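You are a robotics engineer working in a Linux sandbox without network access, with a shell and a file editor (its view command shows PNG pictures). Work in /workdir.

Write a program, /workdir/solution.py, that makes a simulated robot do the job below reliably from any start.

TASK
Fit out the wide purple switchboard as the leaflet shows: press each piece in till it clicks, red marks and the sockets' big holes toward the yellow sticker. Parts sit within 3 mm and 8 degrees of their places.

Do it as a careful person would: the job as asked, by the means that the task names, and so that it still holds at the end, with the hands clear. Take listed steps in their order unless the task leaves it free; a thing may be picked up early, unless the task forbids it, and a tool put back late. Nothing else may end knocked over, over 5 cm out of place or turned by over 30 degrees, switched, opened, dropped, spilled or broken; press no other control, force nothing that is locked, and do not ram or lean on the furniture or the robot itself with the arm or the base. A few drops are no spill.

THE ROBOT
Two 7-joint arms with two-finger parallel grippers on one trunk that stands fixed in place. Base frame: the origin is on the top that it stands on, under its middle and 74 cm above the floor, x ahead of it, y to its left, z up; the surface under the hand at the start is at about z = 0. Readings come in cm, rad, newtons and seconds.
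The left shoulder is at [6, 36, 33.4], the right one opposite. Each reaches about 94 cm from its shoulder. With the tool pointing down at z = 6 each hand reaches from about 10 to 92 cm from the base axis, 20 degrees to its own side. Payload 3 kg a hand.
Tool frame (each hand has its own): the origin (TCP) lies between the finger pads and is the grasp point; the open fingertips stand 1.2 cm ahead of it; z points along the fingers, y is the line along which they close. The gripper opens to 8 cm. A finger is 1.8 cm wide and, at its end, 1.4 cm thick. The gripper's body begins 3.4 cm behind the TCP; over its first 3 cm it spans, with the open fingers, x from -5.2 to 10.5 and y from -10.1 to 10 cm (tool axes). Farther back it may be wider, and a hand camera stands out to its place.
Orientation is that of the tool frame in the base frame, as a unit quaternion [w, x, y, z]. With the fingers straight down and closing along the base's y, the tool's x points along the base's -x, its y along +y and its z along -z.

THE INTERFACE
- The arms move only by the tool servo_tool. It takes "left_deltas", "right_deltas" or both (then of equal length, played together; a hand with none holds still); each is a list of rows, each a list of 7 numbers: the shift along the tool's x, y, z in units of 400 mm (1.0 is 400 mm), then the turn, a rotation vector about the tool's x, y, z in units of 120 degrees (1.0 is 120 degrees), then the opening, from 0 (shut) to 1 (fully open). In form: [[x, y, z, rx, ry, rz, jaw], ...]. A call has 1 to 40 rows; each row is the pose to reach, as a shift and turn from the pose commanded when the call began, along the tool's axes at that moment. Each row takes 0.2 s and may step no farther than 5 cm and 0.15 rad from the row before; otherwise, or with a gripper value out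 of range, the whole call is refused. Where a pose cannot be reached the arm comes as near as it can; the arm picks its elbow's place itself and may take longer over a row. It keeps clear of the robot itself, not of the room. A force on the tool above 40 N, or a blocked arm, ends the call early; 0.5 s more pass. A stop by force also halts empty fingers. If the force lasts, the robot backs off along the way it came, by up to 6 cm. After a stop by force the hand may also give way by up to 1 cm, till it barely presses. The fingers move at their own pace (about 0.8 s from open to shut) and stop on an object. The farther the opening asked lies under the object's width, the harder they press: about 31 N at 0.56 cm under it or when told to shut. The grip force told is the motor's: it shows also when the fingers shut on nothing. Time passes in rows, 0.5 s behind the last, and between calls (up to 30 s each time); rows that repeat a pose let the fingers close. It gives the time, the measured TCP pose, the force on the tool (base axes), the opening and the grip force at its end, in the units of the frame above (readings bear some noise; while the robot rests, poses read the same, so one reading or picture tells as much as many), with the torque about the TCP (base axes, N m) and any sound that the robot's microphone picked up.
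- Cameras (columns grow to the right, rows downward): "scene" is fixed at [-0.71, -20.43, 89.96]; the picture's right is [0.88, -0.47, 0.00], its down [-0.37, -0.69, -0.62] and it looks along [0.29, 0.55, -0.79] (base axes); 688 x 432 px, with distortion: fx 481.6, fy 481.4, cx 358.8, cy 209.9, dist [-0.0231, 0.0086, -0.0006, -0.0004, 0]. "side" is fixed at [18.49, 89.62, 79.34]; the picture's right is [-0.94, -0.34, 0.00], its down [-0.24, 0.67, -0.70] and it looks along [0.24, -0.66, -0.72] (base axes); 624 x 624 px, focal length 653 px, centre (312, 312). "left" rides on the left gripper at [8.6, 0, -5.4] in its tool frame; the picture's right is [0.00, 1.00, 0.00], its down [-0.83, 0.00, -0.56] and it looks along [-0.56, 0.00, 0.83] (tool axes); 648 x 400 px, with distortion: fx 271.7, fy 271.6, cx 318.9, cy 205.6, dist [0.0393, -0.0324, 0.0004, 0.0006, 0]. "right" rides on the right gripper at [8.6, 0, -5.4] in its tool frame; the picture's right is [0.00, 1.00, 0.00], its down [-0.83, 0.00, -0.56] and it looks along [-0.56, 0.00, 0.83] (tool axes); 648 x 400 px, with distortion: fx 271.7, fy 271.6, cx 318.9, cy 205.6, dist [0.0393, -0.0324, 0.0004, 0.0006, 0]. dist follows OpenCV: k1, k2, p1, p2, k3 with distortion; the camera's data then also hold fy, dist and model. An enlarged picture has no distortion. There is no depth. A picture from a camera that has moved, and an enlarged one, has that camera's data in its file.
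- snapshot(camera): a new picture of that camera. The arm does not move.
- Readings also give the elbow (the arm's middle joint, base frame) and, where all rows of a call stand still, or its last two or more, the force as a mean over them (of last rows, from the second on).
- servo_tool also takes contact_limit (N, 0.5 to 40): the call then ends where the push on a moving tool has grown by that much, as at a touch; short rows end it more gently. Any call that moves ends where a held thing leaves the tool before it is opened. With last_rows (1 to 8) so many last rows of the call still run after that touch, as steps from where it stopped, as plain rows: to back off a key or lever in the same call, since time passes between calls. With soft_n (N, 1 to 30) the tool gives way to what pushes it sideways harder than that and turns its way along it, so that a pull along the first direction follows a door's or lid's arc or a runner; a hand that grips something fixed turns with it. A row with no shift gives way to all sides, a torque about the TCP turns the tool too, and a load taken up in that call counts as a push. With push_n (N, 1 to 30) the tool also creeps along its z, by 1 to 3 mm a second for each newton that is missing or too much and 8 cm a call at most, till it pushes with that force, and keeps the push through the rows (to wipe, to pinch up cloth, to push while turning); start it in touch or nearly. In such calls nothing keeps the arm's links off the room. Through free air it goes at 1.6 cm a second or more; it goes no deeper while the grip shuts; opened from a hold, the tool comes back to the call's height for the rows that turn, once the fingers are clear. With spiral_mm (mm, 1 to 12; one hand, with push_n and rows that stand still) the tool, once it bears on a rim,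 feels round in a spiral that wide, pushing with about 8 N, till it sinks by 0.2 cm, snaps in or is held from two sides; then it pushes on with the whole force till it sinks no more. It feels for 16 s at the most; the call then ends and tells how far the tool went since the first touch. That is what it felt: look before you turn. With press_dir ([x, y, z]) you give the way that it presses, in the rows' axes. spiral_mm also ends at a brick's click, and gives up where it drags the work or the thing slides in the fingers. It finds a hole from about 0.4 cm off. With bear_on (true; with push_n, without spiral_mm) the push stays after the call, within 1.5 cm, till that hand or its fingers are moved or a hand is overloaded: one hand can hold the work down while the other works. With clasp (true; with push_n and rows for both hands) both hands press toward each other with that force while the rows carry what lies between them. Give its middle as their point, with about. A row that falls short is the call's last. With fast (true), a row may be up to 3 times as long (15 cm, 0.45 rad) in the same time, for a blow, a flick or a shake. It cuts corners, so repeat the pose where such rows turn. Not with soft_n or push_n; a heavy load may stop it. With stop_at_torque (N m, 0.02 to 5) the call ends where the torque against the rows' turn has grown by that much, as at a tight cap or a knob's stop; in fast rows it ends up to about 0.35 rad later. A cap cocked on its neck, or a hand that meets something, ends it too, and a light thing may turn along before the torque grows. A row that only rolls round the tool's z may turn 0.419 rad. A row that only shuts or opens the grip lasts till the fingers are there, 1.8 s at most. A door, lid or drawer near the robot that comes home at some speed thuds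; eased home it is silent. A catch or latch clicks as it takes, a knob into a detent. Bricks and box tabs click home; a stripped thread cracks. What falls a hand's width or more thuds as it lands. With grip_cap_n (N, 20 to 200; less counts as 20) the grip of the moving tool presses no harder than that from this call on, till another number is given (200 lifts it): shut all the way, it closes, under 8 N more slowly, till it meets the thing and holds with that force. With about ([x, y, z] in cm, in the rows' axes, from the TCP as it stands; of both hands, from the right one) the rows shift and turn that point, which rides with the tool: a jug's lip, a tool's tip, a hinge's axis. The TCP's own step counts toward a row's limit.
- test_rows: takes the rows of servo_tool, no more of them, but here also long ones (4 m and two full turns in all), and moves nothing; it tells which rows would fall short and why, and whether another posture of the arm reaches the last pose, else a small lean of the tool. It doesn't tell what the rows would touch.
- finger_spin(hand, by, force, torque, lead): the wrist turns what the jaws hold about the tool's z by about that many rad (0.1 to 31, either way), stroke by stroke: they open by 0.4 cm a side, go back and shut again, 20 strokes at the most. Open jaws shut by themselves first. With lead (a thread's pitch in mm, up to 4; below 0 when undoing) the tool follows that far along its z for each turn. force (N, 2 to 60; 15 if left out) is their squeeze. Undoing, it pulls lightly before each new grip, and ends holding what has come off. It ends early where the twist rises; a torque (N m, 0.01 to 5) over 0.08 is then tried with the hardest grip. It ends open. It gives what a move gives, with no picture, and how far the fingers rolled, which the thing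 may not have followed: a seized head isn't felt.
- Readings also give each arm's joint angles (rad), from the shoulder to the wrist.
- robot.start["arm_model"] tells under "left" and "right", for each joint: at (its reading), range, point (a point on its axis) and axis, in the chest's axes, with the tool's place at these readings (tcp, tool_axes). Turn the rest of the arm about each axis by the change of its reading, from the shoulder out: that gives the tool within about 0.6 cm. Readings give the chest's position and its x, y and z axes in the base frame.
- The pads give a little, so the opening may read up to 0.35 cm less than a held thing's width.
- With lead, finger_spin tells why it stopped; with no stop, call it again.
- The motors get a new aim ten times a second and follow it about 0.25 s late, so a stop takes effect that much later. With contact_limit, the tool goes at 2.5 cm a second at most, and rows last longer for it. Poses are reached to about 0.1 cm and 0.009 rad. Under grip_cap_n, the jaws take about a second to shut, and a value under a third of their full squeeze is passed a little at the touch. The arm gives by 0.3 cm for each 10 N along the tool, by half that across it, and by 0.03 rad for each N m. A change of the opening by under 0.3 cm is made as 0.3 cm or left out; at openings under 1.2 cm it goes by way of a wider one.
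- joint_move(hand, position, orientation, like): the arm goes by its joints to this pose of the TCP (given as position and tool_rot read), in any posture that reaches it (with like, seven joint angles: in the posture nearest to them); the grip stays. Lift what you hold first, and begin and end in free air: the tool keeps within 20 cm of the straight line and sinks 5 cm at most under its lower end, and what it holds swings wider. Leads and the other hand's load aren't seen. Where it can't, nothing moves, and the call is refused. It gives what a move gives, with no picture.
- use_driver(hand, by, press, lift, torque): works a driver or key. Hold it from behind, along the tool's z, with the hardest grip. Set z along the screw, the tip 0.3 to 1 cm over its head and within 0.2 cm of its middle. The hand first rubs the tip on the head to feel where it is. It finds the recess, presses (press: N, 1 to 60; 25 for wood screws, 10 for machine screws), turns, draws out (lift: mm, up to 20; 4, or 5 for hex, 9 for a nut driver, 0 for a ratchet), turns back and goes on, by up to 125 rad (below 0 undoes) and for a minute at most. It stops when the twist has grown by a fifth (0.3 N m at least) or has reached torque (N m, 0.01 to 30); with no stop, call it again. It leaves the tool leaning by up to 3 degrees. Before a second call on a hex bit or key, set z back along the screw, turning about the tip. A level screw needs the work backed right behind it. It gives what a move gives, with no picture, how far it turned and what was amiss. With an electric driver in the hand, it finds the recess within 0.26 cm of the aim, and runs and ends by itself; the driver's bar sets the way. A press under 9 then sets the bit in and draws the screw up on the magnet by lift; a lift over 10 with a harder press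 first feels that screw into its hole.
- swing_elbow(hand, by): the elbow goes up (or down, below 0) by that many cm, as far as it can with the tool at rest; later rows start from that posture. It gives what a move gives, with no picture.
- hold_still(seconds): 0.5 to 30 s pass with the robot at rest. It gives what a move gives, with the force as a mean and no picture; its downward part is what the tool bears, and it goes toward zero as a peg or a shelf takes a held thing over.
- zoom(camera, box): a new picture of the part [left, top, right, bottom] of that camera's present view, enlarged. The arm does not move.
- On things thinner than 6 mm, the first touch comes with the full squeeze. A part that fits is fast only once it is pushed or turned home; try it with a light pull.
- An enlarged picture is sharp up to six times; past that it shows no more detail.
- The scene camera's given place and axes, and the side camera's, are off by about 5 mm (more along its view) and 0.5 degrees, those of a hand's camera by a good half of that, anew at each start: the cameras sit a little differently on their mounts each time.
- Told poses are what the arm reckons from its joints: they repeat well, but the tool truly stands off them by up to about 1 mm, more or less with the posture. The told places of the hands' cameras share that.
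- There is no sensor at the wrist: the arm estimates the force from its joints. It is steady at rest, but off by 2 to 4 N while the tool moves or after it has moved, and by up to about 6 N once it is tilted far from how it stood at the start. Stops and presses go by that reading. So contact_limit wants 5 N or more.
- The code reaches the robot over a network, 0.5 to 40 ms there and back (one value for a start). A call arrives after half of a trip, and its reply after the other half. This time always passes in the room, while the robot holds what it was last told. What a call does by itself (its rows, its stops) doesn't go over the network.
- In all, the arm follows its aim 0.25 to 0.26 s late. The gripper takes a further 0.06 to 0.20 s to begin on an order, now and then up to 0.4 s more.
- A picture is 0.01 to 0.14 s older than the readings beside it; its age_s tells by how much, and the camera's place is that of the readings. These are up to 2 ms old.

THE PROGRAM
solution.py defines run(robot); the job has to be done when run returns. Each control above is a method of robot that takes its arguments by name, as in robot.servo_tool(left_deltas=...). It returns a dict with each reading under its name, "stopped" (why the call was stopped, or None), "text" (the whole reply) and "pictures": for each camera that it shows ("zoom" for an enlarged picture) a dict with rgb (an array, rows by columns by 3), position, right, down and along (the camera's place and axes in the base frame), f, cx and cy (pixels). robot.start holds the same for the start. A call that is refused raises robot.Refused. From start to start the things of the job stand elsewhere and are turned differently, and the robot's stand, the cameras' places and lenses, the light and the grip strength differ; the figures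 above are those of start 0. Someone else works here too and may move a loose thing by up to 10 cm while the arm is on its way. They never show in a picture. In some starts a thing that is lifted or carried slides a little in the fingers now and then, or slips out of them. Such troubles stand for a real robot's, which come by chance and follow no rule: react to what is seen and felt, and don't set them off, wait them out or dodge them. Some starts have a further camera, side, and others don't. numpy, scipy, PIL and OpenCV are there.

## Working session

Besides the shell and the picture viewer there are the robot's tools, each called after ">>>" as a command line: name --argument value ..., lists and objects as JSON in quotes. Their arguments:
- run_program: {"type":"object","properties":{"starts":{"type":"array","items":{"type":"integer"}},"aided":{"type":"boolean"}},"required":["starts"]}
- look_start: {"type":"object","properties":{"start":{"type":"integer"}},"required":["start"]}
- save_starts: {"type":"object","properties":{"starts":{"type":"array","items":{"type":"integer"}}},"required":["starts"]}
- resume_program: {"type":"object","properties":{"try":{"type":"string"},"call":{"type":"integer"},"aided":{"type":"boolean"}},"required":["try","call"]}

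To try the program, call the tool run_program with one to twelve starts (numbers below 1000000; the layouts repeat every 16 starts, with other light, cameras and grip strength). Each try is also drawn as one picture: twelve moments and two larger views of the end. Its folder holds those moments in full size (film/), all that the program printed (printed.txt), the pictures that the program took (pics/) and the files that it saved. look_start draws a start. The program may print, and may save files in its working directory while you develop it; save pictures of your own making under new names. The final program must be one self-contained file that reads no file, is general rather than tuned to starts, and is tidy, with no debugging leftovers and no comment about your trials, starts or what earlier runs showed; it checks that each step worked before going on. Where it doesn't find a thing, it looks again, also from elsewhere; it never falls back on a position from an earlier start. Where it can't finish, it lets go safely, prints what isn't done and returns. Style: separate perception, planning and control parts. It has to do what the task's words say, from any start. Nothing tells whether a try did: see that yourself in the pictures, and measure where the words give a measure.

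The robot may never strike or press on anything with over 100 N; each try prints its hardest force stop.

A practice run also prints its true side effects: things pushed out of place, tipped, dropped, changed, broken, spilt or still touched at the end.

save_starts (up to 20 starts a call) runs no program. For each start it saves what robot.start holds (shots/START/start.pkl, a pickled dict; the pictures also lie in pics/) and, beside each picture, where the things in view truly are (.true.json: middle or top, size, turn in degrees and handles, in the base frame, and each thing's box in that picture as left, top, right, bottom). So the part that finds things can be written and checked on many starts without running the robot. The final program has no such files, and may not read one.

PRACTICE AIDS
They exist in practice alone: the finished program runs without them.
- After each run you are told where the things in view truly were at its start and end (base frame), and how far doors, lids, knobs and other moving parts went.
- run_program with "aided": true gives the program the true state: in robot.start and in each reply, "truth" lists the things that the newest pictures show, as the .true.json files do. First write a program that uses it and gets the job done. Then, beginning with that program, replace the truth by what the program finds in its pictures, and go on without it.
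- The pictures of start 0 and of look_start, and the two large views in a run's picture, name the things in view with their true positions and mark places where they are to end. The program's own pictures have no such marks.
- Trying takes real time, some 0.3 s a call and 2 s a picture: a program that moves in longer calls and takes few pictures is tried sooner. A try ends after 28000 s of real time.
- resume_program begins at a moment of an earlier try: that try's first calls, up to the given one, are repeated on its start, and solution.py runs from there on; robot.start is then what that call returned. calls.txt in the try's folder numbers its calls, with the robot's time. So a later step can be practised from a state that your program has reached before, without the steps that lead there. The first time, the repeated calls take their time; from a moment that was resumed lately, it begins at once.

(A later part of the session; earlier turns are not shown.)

View /tmp/sc0.png

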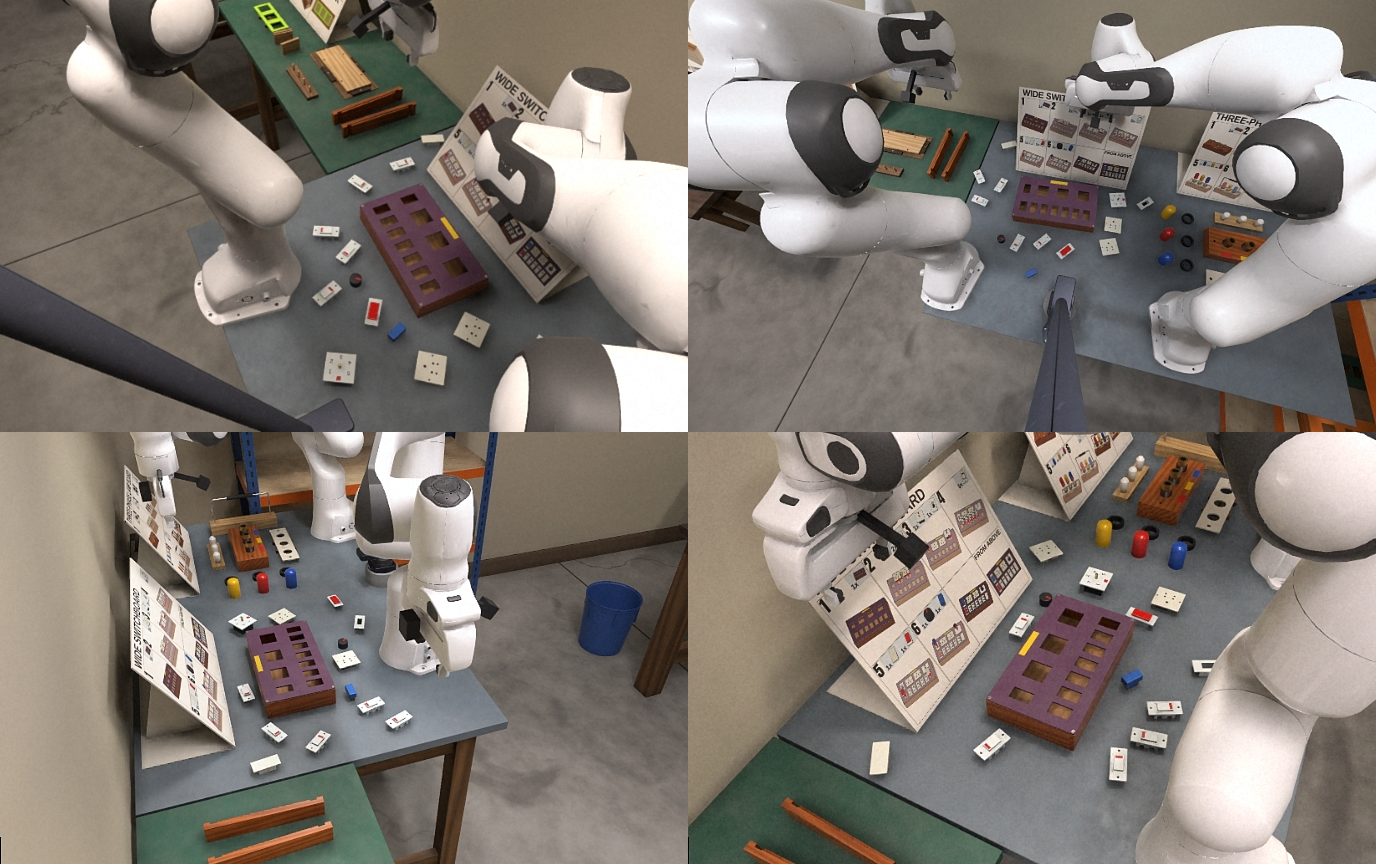

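View /tmp/sc1.png

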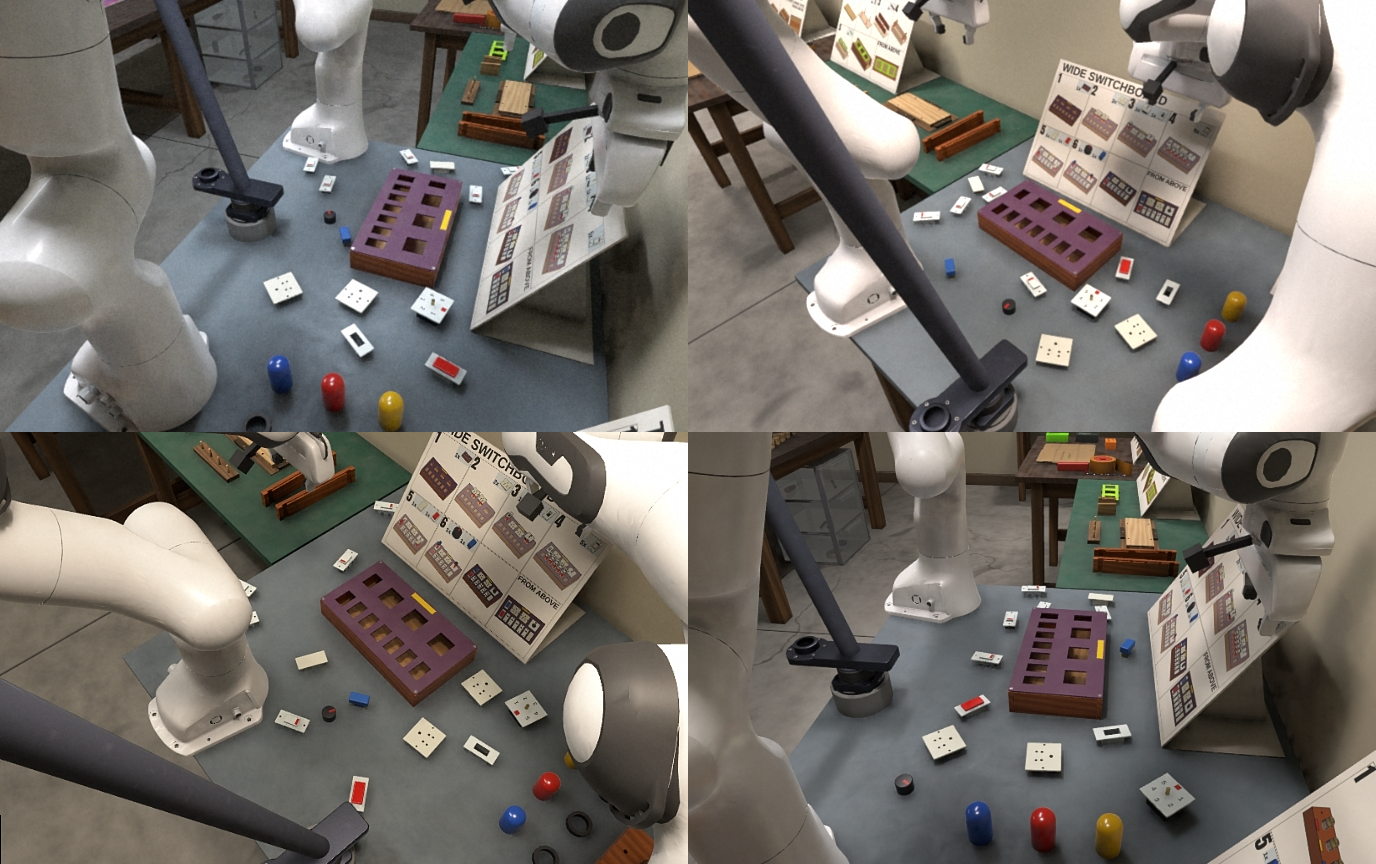

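View /tmp/sc3.png

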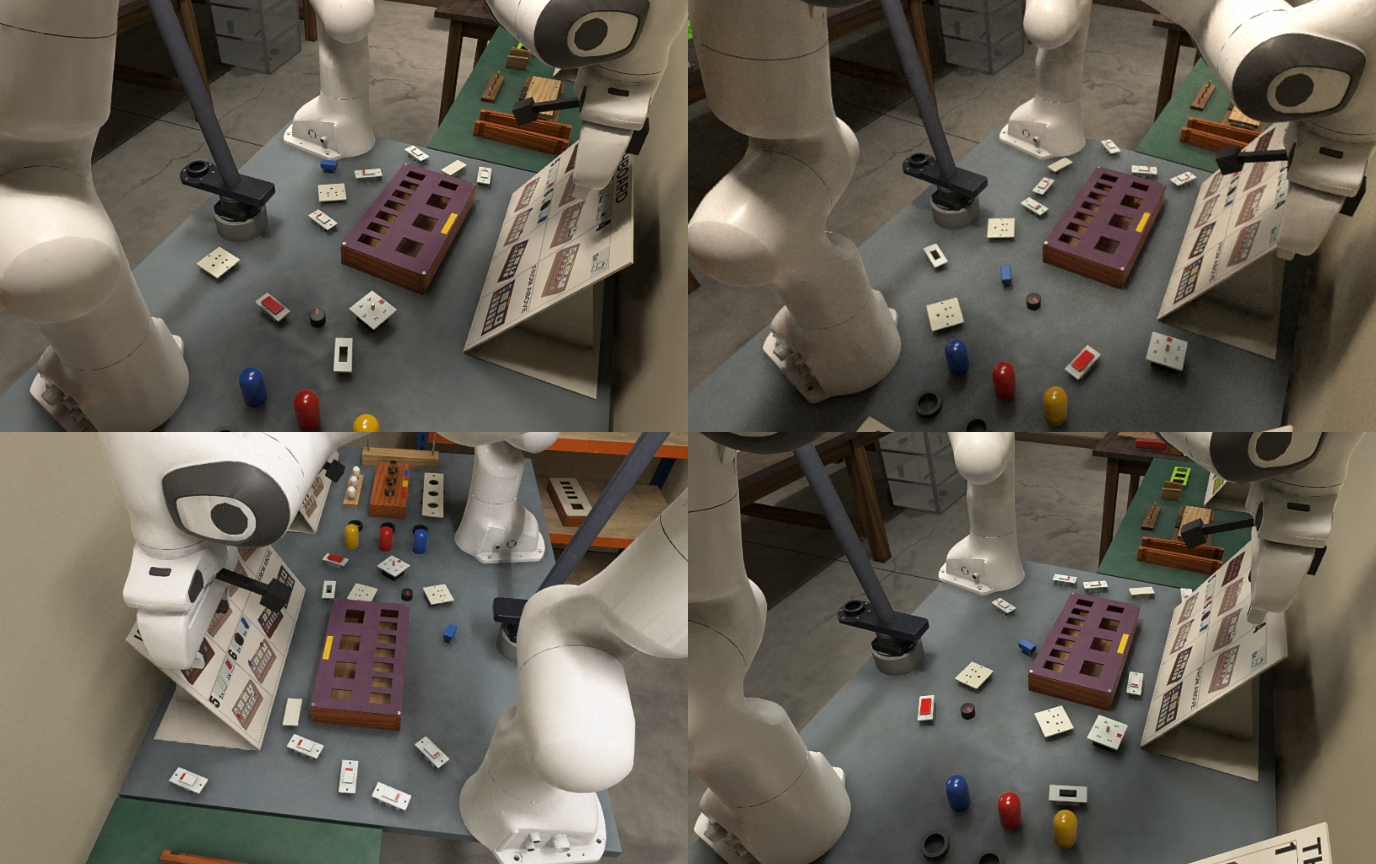

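```bash
cd /workdir; cat > solution.py <<'E'
import numpy as np, cv2, time, pickle
from scipy.spatial.transform import Rotation as Rot
def R_of(q): return Rot.from_quat([q[1],q[2],q[3],q[0]]).as_matrix()
def down(yaw):
    return Rot.from_euler('z',yaw,degrees=True).as_matrix()@np.diag([-1.,1,-1])
def run(robot):
    st=robot.start
    cmd={h:(np.array(st[h+'_position']),R_of(st[h+'_tool_rot'])) for h in('left','right')}
    def move(h,p,R,jaw=1):
        p0,R0=cmd[h]; p=np.array(p,float)
        d=R0.T@(p-p0); rv=Rot.from_matrix(R0.T@R).as_rotvec()
        n=int(max(np.linalg.norm(d)/3,np.linalg.norm(rv)/.12))+1
        rows=[[*(d*k/n/40),*(rv*k/n/np.radians(120)),jaw] for k in range(1,n+1)]
        t=time.time()
        r=robot.servo_tool(**{h+'_deltas':[[float(v) for v in x] for x in rows]})
        print(time.time()-t,r['text'],list(r.get('pictures',{})),r.keys())
        cmd[h]=(p,R); return r
    def zoom(c,box,name):
        t=time.time()
        r=robot.zoom(camera=c,box=box)
        p=r['pictures']['zoom']
        print(time.time()-t,name,r['text'],{k:v for k,v in p.items() if k!='rgb'},p['rgb'].shape)
        cv2.imwrite(name+'.png',p['rgb'][...,::-1])
    print([m for m in dir(robot) if not m.startswith('_')])
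    move('right',[40,-20,35],down(0))
    Rt=Rot.from_euler('y',-25,degrees=True).as_matrix()@down(0)
    move('left',[35,24.5,30],Rt)
    r=robot.snapshot(camera='left'); print(r['text'],{k:v for k,v in r['pictures']['left'].items() if k!='rgb'})
    cv2.imwrite('l0.png',r['pictures']['left']['rgb'][...,::-1])
    for i,b in enumerate([[160,60,320,220],[320,60,480,220],[160,180,320,340],[320,180,480,340]]):
        zoom('left',b,f'z{i}')
    zoom('scene',[420,60,620,310],'zs')
    zoom('scene',[290,170,500,400],'zs2')
    zoom('side',[300,230,580,510],'zside')
E
```

```text
(no output)
```

>>> run_program --starts '[0]' --aided true

```text
start 0: the program ran to its end; ended at 6 s after 10 calls; force stops 0; side effects: none; picture: runs/002_start0/film.png
truly, at the start (base frame, cm): wide purple switchboard middle [37.7, 25.7, 2.5], turned -93.0 degrees; clip-in switch middle [21.5, 39.4, 1.1], turned 59.0 degrees; clip-in switch middle [47.3, 49.3, 1.1], turned -97.0 degrees; clip-in switch middle [23.5, 32.2, 1.1], turned 116.0 degrees; clip-in switch middle [15.0, 25.2, 1.1], turned -74.0 degrees; clip-in switch middle [34.8, 48.4, 1.1], turned -159.0 degrees; clip-in blank middle [59.0, 53.4, 0.9], turned -113.0 degrees; neon indicator middle [21.4, 17.1, 1.1], turned 142.0 degrees; clip-in socket middle [25.5, 2.1, 0.8], turned 50.0 degrees; clip-in socket middle [36.7, 4.8, 0.8], turned 32.0 degrees; fan regulator middle [10.4, 9.7, 2.0], turned 147.0 degrees; fuse holder middle [45.2, -4.4, 0.9], turned 110.0 degrees; regulator knob middle [21.8, 25.5, 0.9], turned -139.0 degrees; blue fuse middle [23.3, 11.0, 1.4], turned -75.0 degrees; switchboard leaflet middle [61.9, 24.5, 13.3], turned -90.0 degrees; yellow lamp dome middle [44.0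, -15.0, 2.9], turned -90.0 degrees
truly, at the end (base frame, cm): wide purple switchboard middle [37.7, 25.7, 2.5], turned -93.0 degrees; clip-in switch middle [21.5, 39.4, 1.1], turned 59.0 degrees; clip-in switch middle [47.3, 49.3, 1.1], turned -97.0 degrees; clip-in switch middle [23.5, 32.2, 1.1], turned 116.0 degrees; clip-in switch middle [15.0, 25.2, 1.1], turned -74.0 degrees; clip-in switch middle [34.8, 48.4, 1.1], turned -159.0 degrees; clip-in blank middle [59.0, 53.4, 0.9], turned -113.0 degrees; neon indicator middle [21.4, 17.1, 1.1], turned 142.0 degrees; clip-in socket middle [25.5, 2.1, 0.8], turned 50.0 degrees; clip-in socket middle [36.7, 4.8, 0.8], turned 32.0 degrees; fan regulator middle [10.4, 9.7, 2.0], turned 147.0 degrees; fuse holder middle [45.2, -4.4, 0.9], turned 110.0 degrees; regulator knob middle [21.8, 25.5, 0.9], turned -139.0 degrees; blue fuse middle [23.3, 11.0, 1.4], turned -75.0 degrees; yellow lamp dome middle [44.0, -15.0, 2.9], turned -90.0 degrees; red lamp dome middle [35.5, -15.0, 2.9], turned -90.0 degrees
 'right': array([-0.0024,  1.    ,  0.002 ]), 'down': array([ 5.100e-01, -6.000e-04,  8.602e-01]), 'along': array([ 0.8602,  0.003 , -0.51  ]), 'f': 271.7, 'cx': 318.9, 'cy': 205.6, 'fy': 271.6, 'dist': array([ 0.0393, -0.0324,  0.0004,  0.0006,  0.    ]), 'model': 'radial', 'age_s': 0.046}
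0.4591972827911377 z0 2.50 times; it has an f, cx and cy of its own {'position': array([24.92, 24.54, 31.22]), 'right': array([-0.0019,  1.    ,  0.0011]), 'down': array([0.5104, 0.    , 0.8599]), 'along': array([ 0.8599,  0.0021, -0.5104]), 'f': 679.9, 'cx': 519.7, 'cy': 361.5, 'age_s': 0.043} (398, 648, 3)
0.42796802520751953 z1 2.50 times; it has an f, cx and cy of its own {'position': array([24.93, 24.53, 31.24]), 'right': array([-0.0014,  1.    ,  0.    ]), 'down': array([5.105e-01, 7.000e-04, 8.598e-01]), 'along': array([ 0.8598,  0.0012, -0.5105]), 'f': 679.9, 'cx': 123.2, 'cy': 361.5, 'age_s': 0.039} (398, 648, 3)
0.3699922561645508 z2 2.50 times; it has an f, cx and cy of its own {'position': array([24.93, 24.53, 31.25]), 'right': array([-9.e-04,  1.e+00, -6.e-04]), 'down': array([0.5108, 0.001 , 0.8597]), 'along': array([ 8.597e-01,  5.000e-04, -5.108e-01]), 'f': 679.9, 'cx': 519.7, 'cy': 64.1, 'age_s': 0.036} (398, 648, 3)
0.38443589210510254 z3 2.50 times; it has an f, cx and cy of its own {'position': array([24.93, 24.53, 31.26]), 'right': array([-7.0e-04,  1.0e+00, -1.2e-03]), 'down': array([0.511 , 0.0013, 0.8595]), 'along': array([ 0.8595, -0.    , -0.511 ]), 'f': 679.9, 'cx': 123.2, 'cy': 64.1, 'age_s': 0.033} (398, 648, 3)
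0.5588107109069824 zs 1.72 times; it has an f, cx and cy of its own {'position': array([ -0.71, -20.43,  89.96]), 'right': array([ 0.8831, -0.4691,  0.    ]), 'down': array([-0.3684, -0.6935, -0.6192]), 'along': array([ 0.2905,  0.5468, -0.7853]), 'f': 827.8, 'cx': 65.0, 'cy': 259.5, 'age_s': 0.035} (433, 688, 3)
0.5552315711975098 zs2 1.87 times; it has an f, cx and cy of its own {'position': array([ -0.71, -20.43,  89.96]), 'right': array([ 0.8831, -0.4691,  0.    ]), 'down': array([-0.3684, -0.6935, -0.6192]), 'along': array([ 0.2905,  0.5468, -0.7853]), 'f': 901.7, 'cx': 275.6, 'cy': 74.8, 'age_s': 0.042} (433, 688, 3)
0.5356254577636719 zside 2.23 times; it has an f, cx and cy of its own {'position': array([18.49, 89.62, 79.34]), 'right': array([-0.9401, -0.341 ,  0.    ]), 'down': array([-0.2443,  0.6734, -0.6978]), 'along': array([ 0.2379, -0.6559, -0.7163]), 'f': 1456.0, 'cx': 26.7, 'cy': 182.7, 'age_s': 0.028} (624, 624, 3)
```

```bash
cd /workdir/runs/002_start0; ls -R . | head -60; head -c 5000 printed.txt; cat calls.txt | cut -c1-200; python3 -c "
import cv2,numpy as np
z=[cv2.imread(f'z{i}.png') for i in range(4)]
cv2.imwrite('/tmp/a.png',np.vstack([np.hstack(z[:2]),np.hstack(z[2:])])[::-1,::-1])"
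```

```text
.:
calls.txt
film
film.png
l0.png
pics
printed.txt
solution.py
z0.png
z1.png
z2.png
z3.png
zs.png
zs2.png
zside.png

./film:
00_0s.png
01_0s.png
02_0s.png
03_5s.png
04_5s.png
05_5s.png
06_5s.png
07_5s.png
08_5s.png
09_6s.png
10_6s.png
11_6s.png

./pics:
000_left.json
000_left.png
000_right.json
000_right.png
000_scene.json
000_scene.png
000_side.json
000_side.png
004_left.json
004_left.png
005_zoom.json
005_zoom.png
006_zoom.json
006_zoom.png
007_zoom.json
007_zoom.png
008_zoom.json
008_zoom.png
009_zoom.json
009_zoom.png
010_zoom.json
010_zoom.png
011_zoom.json
011_zoom.png
['Refused', 'start']
2.154465436935425 time: 2.8
left_position: [44.69, 50.13, 35.58]
left_tool_rot: [0.0, 0.0, 1.0, 0.0]
left_wrist_force: [-0.1, 0.4, 0.1]
left_wrist_torque: [0.0, -0.05, 0.01]
left_opening: 8.0
left_gripper_force: 0.1
left_joint angles: [-0.339, -0.433, -0.01, 2.452, -0.005, 1.122, -0.346]
left_elbow: [0.51, 34.19, 65.59]
right_position: [40.0, -20.04, 34.96]
right_tool_rot: [0.001, -0.001, 1.0, 0.002]
right_wrist_force: [-1.2, 0.1, -0.8]
right_wrist_torque: [0.18, -0.31, 0.11]
right_opening: 8.0
right_gripper_force: 0.1
right_joint angles: [0.574, -0.555, -0.124, 2.564, -0.07, 1.129, 0.497]
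right_elbow: [-1.58, -42.12, 64.6]
right joints allow a turn about the tool's z of: [2.269, -5.061]
chest position: [0.02, 0.02, 33.41]
chest axes: [[1.0, -0.0001, 0.0], [0.0001, 1.0, 0.0], [0.0, 0.0, 1.0]] [] dict_keys(['stopped', 'text', 'time', 'left_position', 'left_tool_rot', 'left_wrist_force', 'left_wrist_torque', 'left_opening', 'left_gripper_force', 'left_joint angles', 'left_elbow', 'right_position', 'right_tool_rot', 'right_wrist_force', 'right_wrist_torque', 'right_opening', 'right_gripper_force', 'right_joint angles', 'right_elbow', "right joints allow a turn about the tool's z of", 'chest position', 'chest axes', 'truth', 'pictures'])
1.7746951580047607 time: 5.3
left_position: [35.01, 24.54, 29.93]
left_tool_rot: [0.218, -0.001, 0.976, 0.0]
left_wrist_force: [0.4, 2.2, -0.9]
left_wrist_torque: [-0.15, 0.11, -0.03]
left_opening: 8.0
left_gripper_force: 0.1
left_joint angles: [-0.216, -1.29, 0.84, 3.035, 0.89, 0.927, -0.164]
left_elbow: [-20.8, 23.82, 47.5]
right_position: [40.01, -20.04, 34.96]
right_tool_rot: [0.0, 0.0, 1.0, 0.0]
right_wrist_force: [-0.4, 0.4, -0.5]
right_wrist_torque: [0.21, -0.24, 0.12]
right_opening: 8.0
right_gripper_force: 0.1
right_joint angles: [0.574, -0.553, -0.122, 2.562, -0.07, 1.131, 0.499]
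right_elbow: [-1.49, -42.1, 64.6]
left joints allow a turn about the tool's z of: [3.491, -2.443]
chest position: [0.02, 0.02, 33.41]
chest axes: [[1.0, 0.0, 0.0], [0.0, 1.0, 0.0], [0.0, 0.0, 1.0]] [] dict_keys(['stopped', 'text', 'time', 'left_position', 'left_tool_rot', 'left_wrist_force', 'left_wrist_torque', 'left_opening', 'left_gripper_force', 'left_joint angles', 'left_elbow', 'right_position', 'right_tool_rot', 'right_wrist_force', 'right_wrist_torque', 'right_opening', 'right_gripper_force', 'right_joint angles', 'right_elbow', "left joints allow a turn about the tool's z of", 'chest position', 'chest axes', 'truth', 'pictures'])
taken {'position': array([24.92, 24.54, 31.21]), 'right': array([-0.0024,  1.    ,  0.002 ]), 'down': array([ 5.100e-01, -6.000e-04,  8.602e-01]), 'along': array([ 0.8602,  0.003 , -0.51  ]), 'f': 271.7, 'cx': 318.9, 'cy': 205.6, 'fy': 271.6, 'dist': array([ 0.0393, -0.0324,  0.0004,  0.0006,  0.    ]), 'model': 'radial', 'age_s': 0.046}
0.4591972827911377 z0 2.50 times; it has an f, cx and cy of its own {'position': array([24.92, 24.54, 31.22]), 'right': array([-0.0019,  1.    ,  0.0011]), 'down': array([0.5104, 0.    , 0.8599]), 'along': array([ 0.8599,  0.0021, -0.5104]), 'f': 679.9, 'cx': 519.7, 'cy': 361.5, 'age_s': 0.043} (398, 648, 3)
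0.42796802520751953 z1 2.50 times; it has an f, cx and cy of its own {'position': array([24.93, 24.53, 31.24]), 'right': array([-0.0014,  1.    ,  0.    ]), 'down': array([5.105e-01, 7.000e-04, 8.598e-01]), 'along': array([ 0.8598,  0.0012, -0.5105]), 'f': 679.9, 'cx': 123.2, 'cy': 361.5, 'age_s': 0.039} (398, 648, 3)
0.3699922561645508 z2 2.50 times; it has an f, cx and cy of its own {'position': array([24.93, 24.53, 31.25]), 'right': array([-9.e-04,  1.e+00, -6.e-04]), 'down': array([0.5108, 0.001 , 0.8597]), 'along': array([ 8.597e-01,  5.000e-04, -5.108e-01]), 'f': 679.9, 'cx': 519.7, 'cy': 64.1, 'age_s': 0.036} (398, 648, 3)
0.38443589210510254 z3 2.50 times; it has an f, cx and cy of its own {'position': array([24.93, 24.53, 31.26]), 'right': array([-7.0e-04,  1.0e+00, -1.2e-03]), 'down': array([0.511 , 0.0013, 0.8595]), 'along': array([ 0.8595, -0.    , -0.511 ]), 'f': 679.9, 'cx': 123.2, 'cy': 64.1, 'age_s': 0.033} (398, 648, 3)
0.5588107109069824 zs 1.72 times; it has an f, cx and cy of its own {'position': array([ -0.71, -20.43,  89.96]), 'right': array([ 0.8831, -0.4691,  0.    ]), 'down': array([-0.3684, -0.6935, -0.6192]), 'along': array([ 0.2905,  0.5468, -0.7853]), 'f': 827.8, 'cx': 65.0, 'cy': 259.5, 'age_s': 0.035} (433, 688, 3)
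0.5552315711975098 zs2 1.87 times; it has an f, cx and cy of its own {'position': array([ -0.71, -20.43,  89.96]), 'right': array([ 0.8831, -0.4691,  0.    ]), 'down': array([-0.3684, -0.6935, -0.6192]), 'along': array([ 0.2905,  0.5468, -0.7853]), 'f': 901.7, 'cx': 275.6, 'cy': 74.8, 'age_s': 0.042} (433, 688, 3)
0.5356254577636719 zside 2.23 times; it has an f, cx and cy of its own {'position': array([18.49, 89.62, 79.34]), 'right': array([-0.9401, -0.341 ,  0.    ]), 'down': array([-0.2443,  0.6734, -0.6978]), 'along': array([ 0.2379, -0.6559, -0.7163]), '1 2.8 s servo_tool
2 5.3 s servo_tool
3 5.3 s snapshot
4 5.4 s zoom
5 5.4 s zoom
6 5.4 s zoom
7 5.5 s zoom
8 5.5 s zoom
9 5.5 s zoom
10 5.6 s zoom
```

View /tmp/a.png

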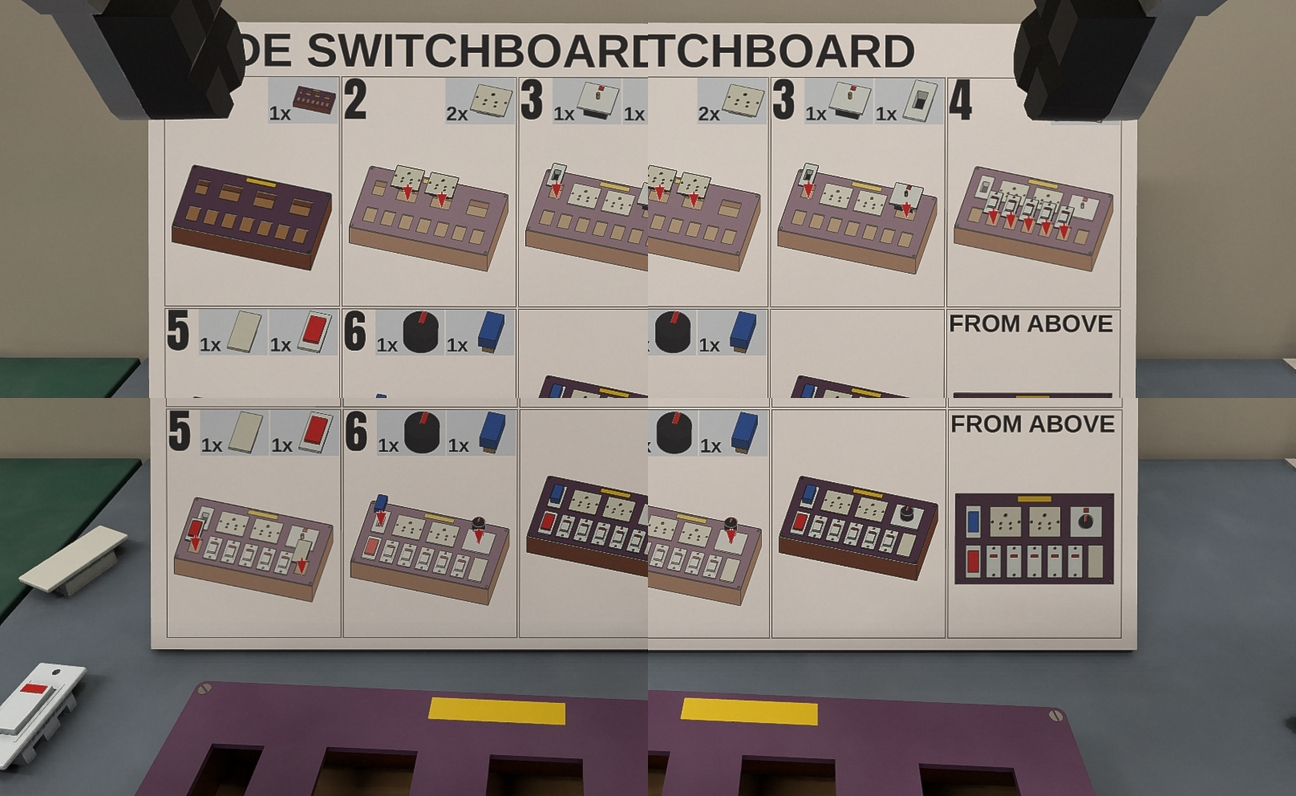

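View /workdir/runs/002_start0/film.png

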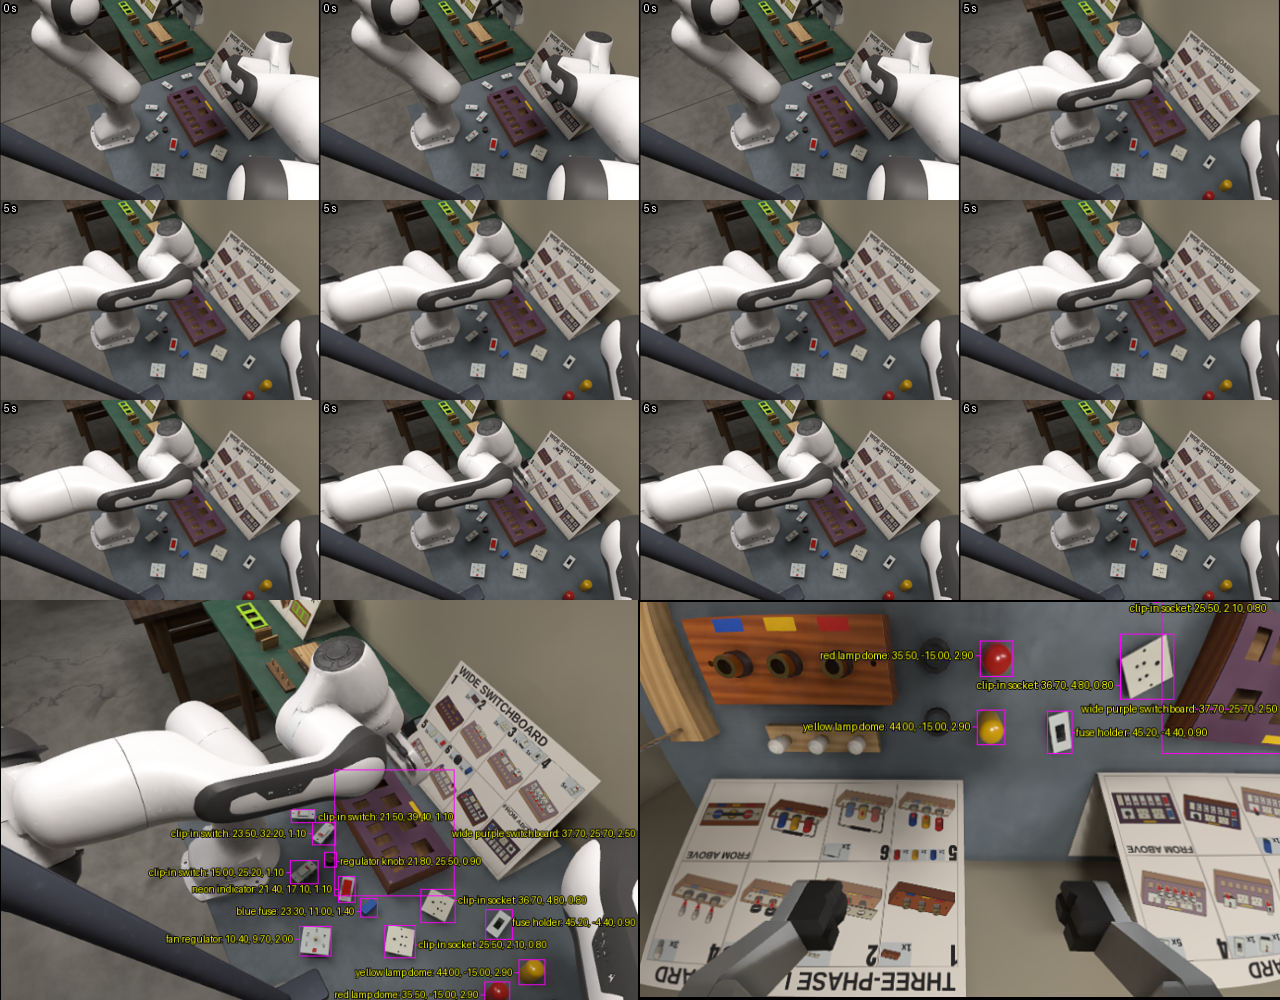

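View /workdir/runs/002_start0/zside.png

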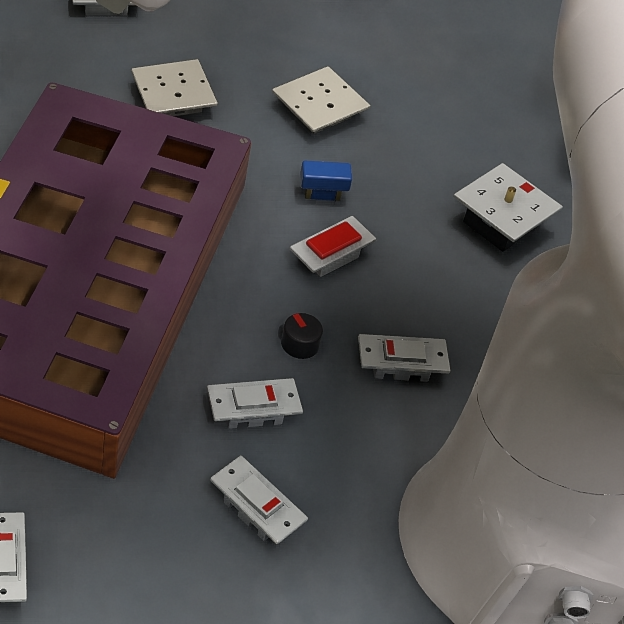

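>>> look_start --start 3

```text
time: 0.0
left_position: [54.75, 35.05, 34.29]
left_tool_rot: [0.0, 0.0, 1.0, 0.0]
left_wrist_force: [0.0, 0.0, 0.0]
left_wrist_torque: [0.0, 0.0, 0.0]
left_opening: 7.99
left_gripper_force: 0.1
left_joint angles: [0.033, -0.187, -0.014, 2.251, -0.003, 1.077, 0.021]
left_elbow: [8.3, 36.01, 66.0]
right_position: [62.31, -10.97, 35.83]
right_tool_rot: [0.0, -0.001, 1.0, -0.001]
right_wrist_force: [0.0, 0.0, 0.0]
right_wrist_torque: [0.0, 0.0, 0.0]
right_opening: 7.99
right_gripper_force: 0.0
right_joint angles: [0.337, 0.19, 0.089, 1.754, -0.021, 1.197, 0.431]
right_elbow: [19.01, -30.7, 62.9]
chest position: [-0.0, 0.02, 33.42]
chest axes: [[1.0, 0.0, 0.0], [0.0, 1.0, 0.0], [0.0, 0.0, 1.0]]
pictures: runs/003_start3/pics/000_scene.png, runs/003_start3/pics/000_right.png, runs/003_start3/pics/000_left.png, runs/003_start3/pics/000_side.png
```

View /workdir/runs/003_start3/pics/000_scene.png

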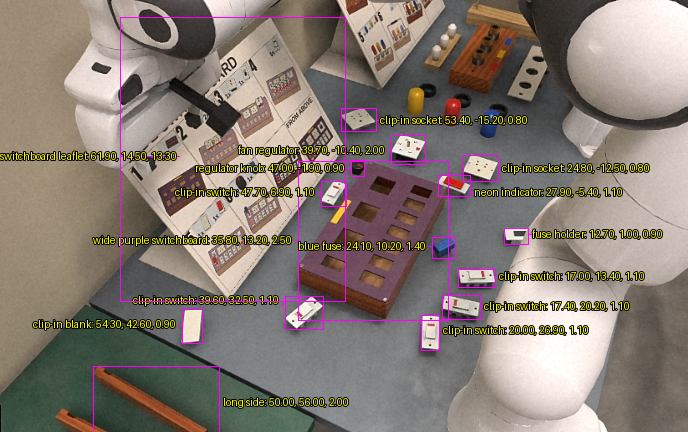

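```bash
cd /workdir; python3 -c "
import pickle,numpy as np
np.set_printoptions(precision=2,suppress=True)
for s in range(16):
    st=pickle.load(open(f'shots/{s}/start.pkl','rb'))
    print(s,st['arm_model']['left']['point'][0],st['arm_model']['right']['point'][0])
    for c,p in st['pictures'].items():
        print('   ',c,p['rgb'].shape,p['position'],p['along'],p['f'],p['cx'],p['cy'],p.get('dist'),p.get('model'))
"
```

```text
0 [6.0, 36.0, 0.0] [6.0, -36.0, 0.0]
    scene (432, 688, 3) [ -0.71 -20.43  89.96] [ 0.29  0.55 -0.79] 481.6 358.8 209.9 [-0.02  0.01 -0.   -0.    0.  ] radial
    right (400, 648, 3) [38.99  9.38 31.06] [ 0.56  0.   -0.83] 271.7 318.9 205.6 [ 0.04 -0.03  0.    0.    0.  ] radial
    left (400, 648, 3) [36.11 50.15 41.06] [ 0.56  0.   -0.83] 271.7 318.9 205.6 [ 0.04 -0.03  0.    0.    0.  ] radial
    side (624, 624, 3) [18.49 89.62 79.34] [ 0.24 -0.66 -0.72] 653.3 312.0 312.0 None None
1 [6.0, 36.0, 0.0] [6.0, -36.0, 0.0]
    scene (432, 688, 3) [-9.86  1.43 88.85] [ 0.42  0.1  -0.9 ] 272.9 358.8 209.9 [-0.02  0.01 -0.   -0.    0.  ] radial
    right (400, 648, 3) [45.46  1.32 30.85] [ 0.56  0.   -0.83] 271.7 318.9 205.6 [ 0.04 -0.03  0.    0.    0.  ] radial
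    left (400, 648, 3) [37.2  49.21 37.25] [ 0.56  0.   -0.83] 271.7 318.9 205.6 [ 0.04 -0.03  0.    0.    0.  ] radial
    side (624, 624, 3) [16.98 74.79 78.31] [ 0.18 -0.65 -0.74] 673.1 312.0 312.0 None None
2 [6.0, 36.0, 0.0] [6.0, -36.0, 0.0]
    scene (432, 688, 3) [ 53.23 143.34  92.58] [-0.25 -0.76 -0.6 ] 580.0 358.8 209.9 [-0.02  0.01 -0.   -0.    0.  ] radial
    right (400, 648, 3) [48.43  6.1  38.27] [ 0.56  0.   -0.83] 271.7 318.9 205.6 [ 0.04 -0.03  0.    0.    0.  ] radial
    left (400, 648, 3) [10.59 75.89 39.26] [ 0.56  0.   -0.83] 271.7 318.9 205.6 [ 0.04 -0.03  0.    0.    0.  ] radial
    side (624, 624, 3) [  7.07 -21.95  87.03] [ 0.27  0.58 -0.77] 700.9 312.0 312.0 None None
3 [6.0, 36.0, 0.0] [6.0, -36.0, 0.0]
    scene (432, 688, 3) [10.35 73.76 82.16] [ 0.3  -0.6  -0.74] 580.0 358.8 209.9 [-0.02  0.01 -0.   -0.    0.  ] radial
    right (400, 648, 3) [ 53.68 -10.92  41.22] [ 0.56 -0.   -0.83] 271.7 318.9 205.6 [ 0.04 -0.03  0.    0.    0.  ] radial
    left (400, 648, 3) [46.17 35.07 39.77] [ 0.56 -0.   -0.83] 271.7 318.9 205.6 [ 0.04 -0.03  0.    0.    0.  ] radial
    side (624, 624, 3) [ 38.44 132.43 132.72] [-0.03 -0.67 -0.74] 857.2 312.0 312.0 None None
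4 [6.0, 36.0, 0.0] [6.0, -36.0, 0.0]
    scene (432, 688, 3) [ 45.44 -60.68  64.8 ] [-0.26  0.72 -0.65] 459.0 358.8 209.9 [-0.02  0.01 -0.   -0.    0.  ] radial
    right (400, 648, 3) [49.58 -6.92 35.79] [ 0.56 -0.   -0.83] 271.7 318.9 205.6 [ 0.04 -0.03  0.    0.    0.  ] radial
    left (400, 648, 3) [34.47 35.74 38.45] [ 0.56 -0.   -0.83] 271.7 318.9 205.6 [ 0.04 -0.03  0.    0.    0.  ] radial
    side (624, 624, 3) [ 6.2   6.57 99.91] [ 0.21  0.03 -0.98] 763.0 312.0 312.0 None None
5 [6.0, 36.0, 0.0] [6.0, -36.0, 0.0]
    scene (432, 688, 3) [-20.33 -30.69  73.06] [ 0.58  0.51 -0.64] 471.9 358.8 209.9 [-0.02  0.01 -0.   -0.    0.  ] radial
    right (400, 648, 3) [47.1   5.31 35.38] [ 0.56  0.   -0.83] 271.7 318.9 205.6 [ 0.04 -0.03  0.    0.    0.  ] radial
    left (400, 648, 3) [33.21 51.51 41.69] [ 0.56  0.   -0.83] 271.7 318.9 205.6 [ 0.04 -0.03  0.    0.    0.  ] radial
    side (624, 624, 3) [ 52.8  -39.85  73.03] [-0.37  0.57 -0.73] 627.0 312.0 312.0 None None
6 [6.0, 36.0, 0.0] [6.0, -36.0, 0.0]
    scene (432, 688, 3) [ -8.19 -18.63  94.39] [ 0.35  0.42 -0.84] 564.4 358.8 209.9 [-0.02  0.01 -0.   -0.    0.  ] radial
    right (400, 648, 3) [46.8  10.06 38.88] [ 0.56  0.   -0.83] 271.7 318.9 205.6 [ 0.04 -0.03  0.    0.    0.  ] radial
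    left (400, 648, 3) [25.1  49.17 33.74] [ 0.56  0.   -0.83] 271.7 318.9 205.6 [ 0.04 -0.03  0.    0.    0.  ] radial
    side (624, 624, 3) [-40.14 -61.98 147.42] [ 0.37  0.51 -0.78] 857.2 312.0 312.0 None None
7 [6.0, 36.0, 0.0] [6.0, -36.0, 0.0]
    scene (432, 688, 3) [ 41.21 -65.01  60.15] [-0.09  0.82 -0.56] 498.7 358.8 209.9 [-0.02  0.01 -0.   -0.    0.  ] radial
    right (400, 648, 3) [53.5  -3.97 30.96] [ 0.56 -0.   -0.83] 271.7 318.9 205.6 [ 0.04 -0.03  0.    0.    0.  ] radial
    left (400, 648, 3) [42.33 40.45 39.65] [ 0.56 -0.   -0.83] 271.7 318.9 205.6 [ 0.04 -0.03  0.    0.    0.  ] radial
    side (624, 624, 3) [ 4.64 72.44 71.87] [ 0.41 -0.57 -0.71] 710.7 312.0 312.0 None None
8 [6.0, 36.0, 0.0] [6.0, -36.0, 0.0]
    scene (432, 688, 3) [ 42.23 -81.78 101.37] [-0.04  0.71 -0.7 ] 580.0 358.8 209.9 [-0.02  0.01 -0.   -0.    0.  ] radial
    right (400, 648, 3) [46.7   8.38 39.31] [ 0.56  0.   -0.83] 271.7 318.9 205.6 [ 0.04 -0.03  0.    0.    0.  ] radial
    left (400, 648, 3) [28.58 52.15 31.43] [ 0.56  0.   -0.83] 271.7 318.9 205.6 [ 0.04 -0.03  0.    0.    0.  ] radial
    side (624, 624, 3) [  0.17 -10.14 105.34] [ 0.33  0.2  -0.92] 577.6 312.0 312.0 None None
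9 [6.0, 36.0, 0.0] [6.0, -36.0, 0.0]
    scene (432, 688, 3) [ 27.68 -63.72  65.87] [ 0.08  0.78 -0.62] 491.1 358.8 209.9 [-0.02  0.01 -0.   -0.    0.  ] radial
    right (400, 648, 3) [49.11 -9.95 33.06] [ 0.56 -0.   -0.83] 271.7 318.9 205.6 [ 0.04 -0.03  0.    0.    0.  ] radial
    left (400, 648, 3) [44.59 34.56 37.46] [ 0.56 -0.   -0.83] 271.7 318.9 205.6 [ 0.04 -0.03  0.    0.    0.  ] radial
    side (624, 624, 3) [10.19 62.59 80.57] [ 0.32 -0.48 -0.82] 827.8 312.0 312.0 None None
10 [6.0, 36.0, 0.0] [6.0, -36.0, 0.0]
    scene (432, 688, 3) [ 44.54 -49.62  66.52] [-0.13  0.77 -0.63] 492.5 358.8 209.9 [-0.02  0.01 -0.   -0.    0.  ] radial
    right (400, 648, 3) [52.41  6.53 39.18] [ 0.56 -0.   -0.83] 271.7 318.9 205.6 [ 0.04 -0.03  0.    0.    0.  ] radial
    left (400, 648, 3) [27.8  49.04 34.  ] [ 0.56  0.   -0.83] 271.7 318.9 205.6 [ 0.04 -0.03  0.    0.    0.  ] radial
    side (624, 624, 3) [ 10.21   6.83 100.16] [ 0.18  0.17 -0.97] 688.2 312.0 312.0 None None
11 [6.0, 36.0, 0.0] [6.0, -36.0, 0.0]
    scene (432, 688, 3) [52.08 74.91 76.08] [-0.25 -0.66 -0.71] 458.0 358.8 209.9 [-0.02  0.01 -0.   -0.    0.  ] radial
    right (400, 648, 3) [ 53.75 -17.07  34.43] [ 0.56  0.   -0.83] 271.7 318.9 205.6 [ 0.04 -0.03  0.    0.    0.  ] radial
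    left (400, 648, 3) [47.37 32.62 39.1 ] [ 0.56  0.   -0.83] 271.7 318.9 205.6 [ 0.04 -0.03  0.    0.    0.  ] radial
    side (624, 624, 3) [-20.64 -38.35  80.69] [ 0.52  0.48 -0.71] 648.8 312.0 312.0 None None
12 [6.0, 36.0, 0.0] [6.0, -36.0, 0.0]
    scene (432, 688, 3) [ 49.51 -57.24  65.27] [-0.31  0.7  -0.64] 491.9 358.8 209.9 [-0.02  0.01 -0.   -0.    0.  ] radial
    right (400, 648, 3) [47.59  4.46 32.15] [ 0.56  0.   -0.83] 271.7 318.9 205.6 [ 0.04 -0.03  0.    0.    0.  ] radial
    left (400, 648, 3) [31.85 56.26 41.66] [ 0.56 -0.   -0.83] 271.7 318.9 205.6 [ 0.04 -0.03  0.    0.    0.  ] radial
    side (624, 624, 3) [ -0.67  -6.2  103.29] [ 0.3   0.24 -0.92] 552.0 312.0 312.0 None None
13 [6.0, 36.0, 0.0] [6.0, -36.0, 0.0]
    scene (432, 688, 3) [ 54.18 -61.56  68.2 ] [-0.36  0.67 -0.65] 491.4 358.8 209.9 [-0.02  0.01 -0.   -0.    0.  ] radial
    right (400, 648, 3) [51.63 -7.34 33.62] [ 0.56  0.   -0.83] 271.7 318.9 205.6 [ 0.04 -0.03  0.    0.    0.  ] radial
    left (400, 648, 3) [43.05 43.05 32.25] [ 0.56 -0.   -0.83] 271.7 318.9 205.6 [ 0.04 -0.03  0.    0.    0.  ] radial
    side (624, 624, 3) [  4.39  -7.64 106.03] [ 0.15  0.18 -0.97] 609.4 312.0 312.0 None None
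14 [6.0, 36.0, 0.0] [6.0, -36.0, 0.0]
    scene (432, 688, 3) [25.79 72.55 76.7 ] [ 0.08 -0.67 -0.74] 502.8 358.8 209.9 [-0.02  0.01 -0.   -0.    0.  ] radial
    right (400, 648, 3) [39.32 -7.05 31.5 ] [ 0.56  0.   -0.83] 271.7 318.9 205.6 [ 0.04 -0.03  0.    0.    0.  ] radial
    left (400, 648, 3) [40.19 31.92 37.26] [ 0.56  0.   -0.83] 271.7 318.9 205.6 [ 0.04 -0.03  0.    0.    0.  ] radial
    side (624, 624, 3) [  5.27   5.82 101.2 ] [ 0.27  0.02 -0.96] 795.0 312.0 312.0 None None
15 [6.0, 36.0, 0.0] [6.0, -36.0, 0.0]
    scene (432, 688, 3) [ 52.17 -55.33  65.39] [-0.25  0.71 -0.65] 453.8 358.8 209.9 [-0.02  0.01 -0.   -0.    0.  ] radial
    right (400, 648, 3) [52.78 -0.72 36.91] [ 0.56  0.   -0.83] 271.7 318.9 205.6 [ 0.04 -0.03  0.    0.    0.  ] radial
    left (400, 648, 3) [38.98 49.07 39.79] [ 0.56  0.   -0.83] 271.7 318.9 205.6 [ 0.04 -0.03  0.    0.    0.  ] radial
    side (624, 624, 3) [ 0.69 62.43 79.56] [ 0.44 -0.43 -0.79] 654.3 312.0 312.0 None None
```

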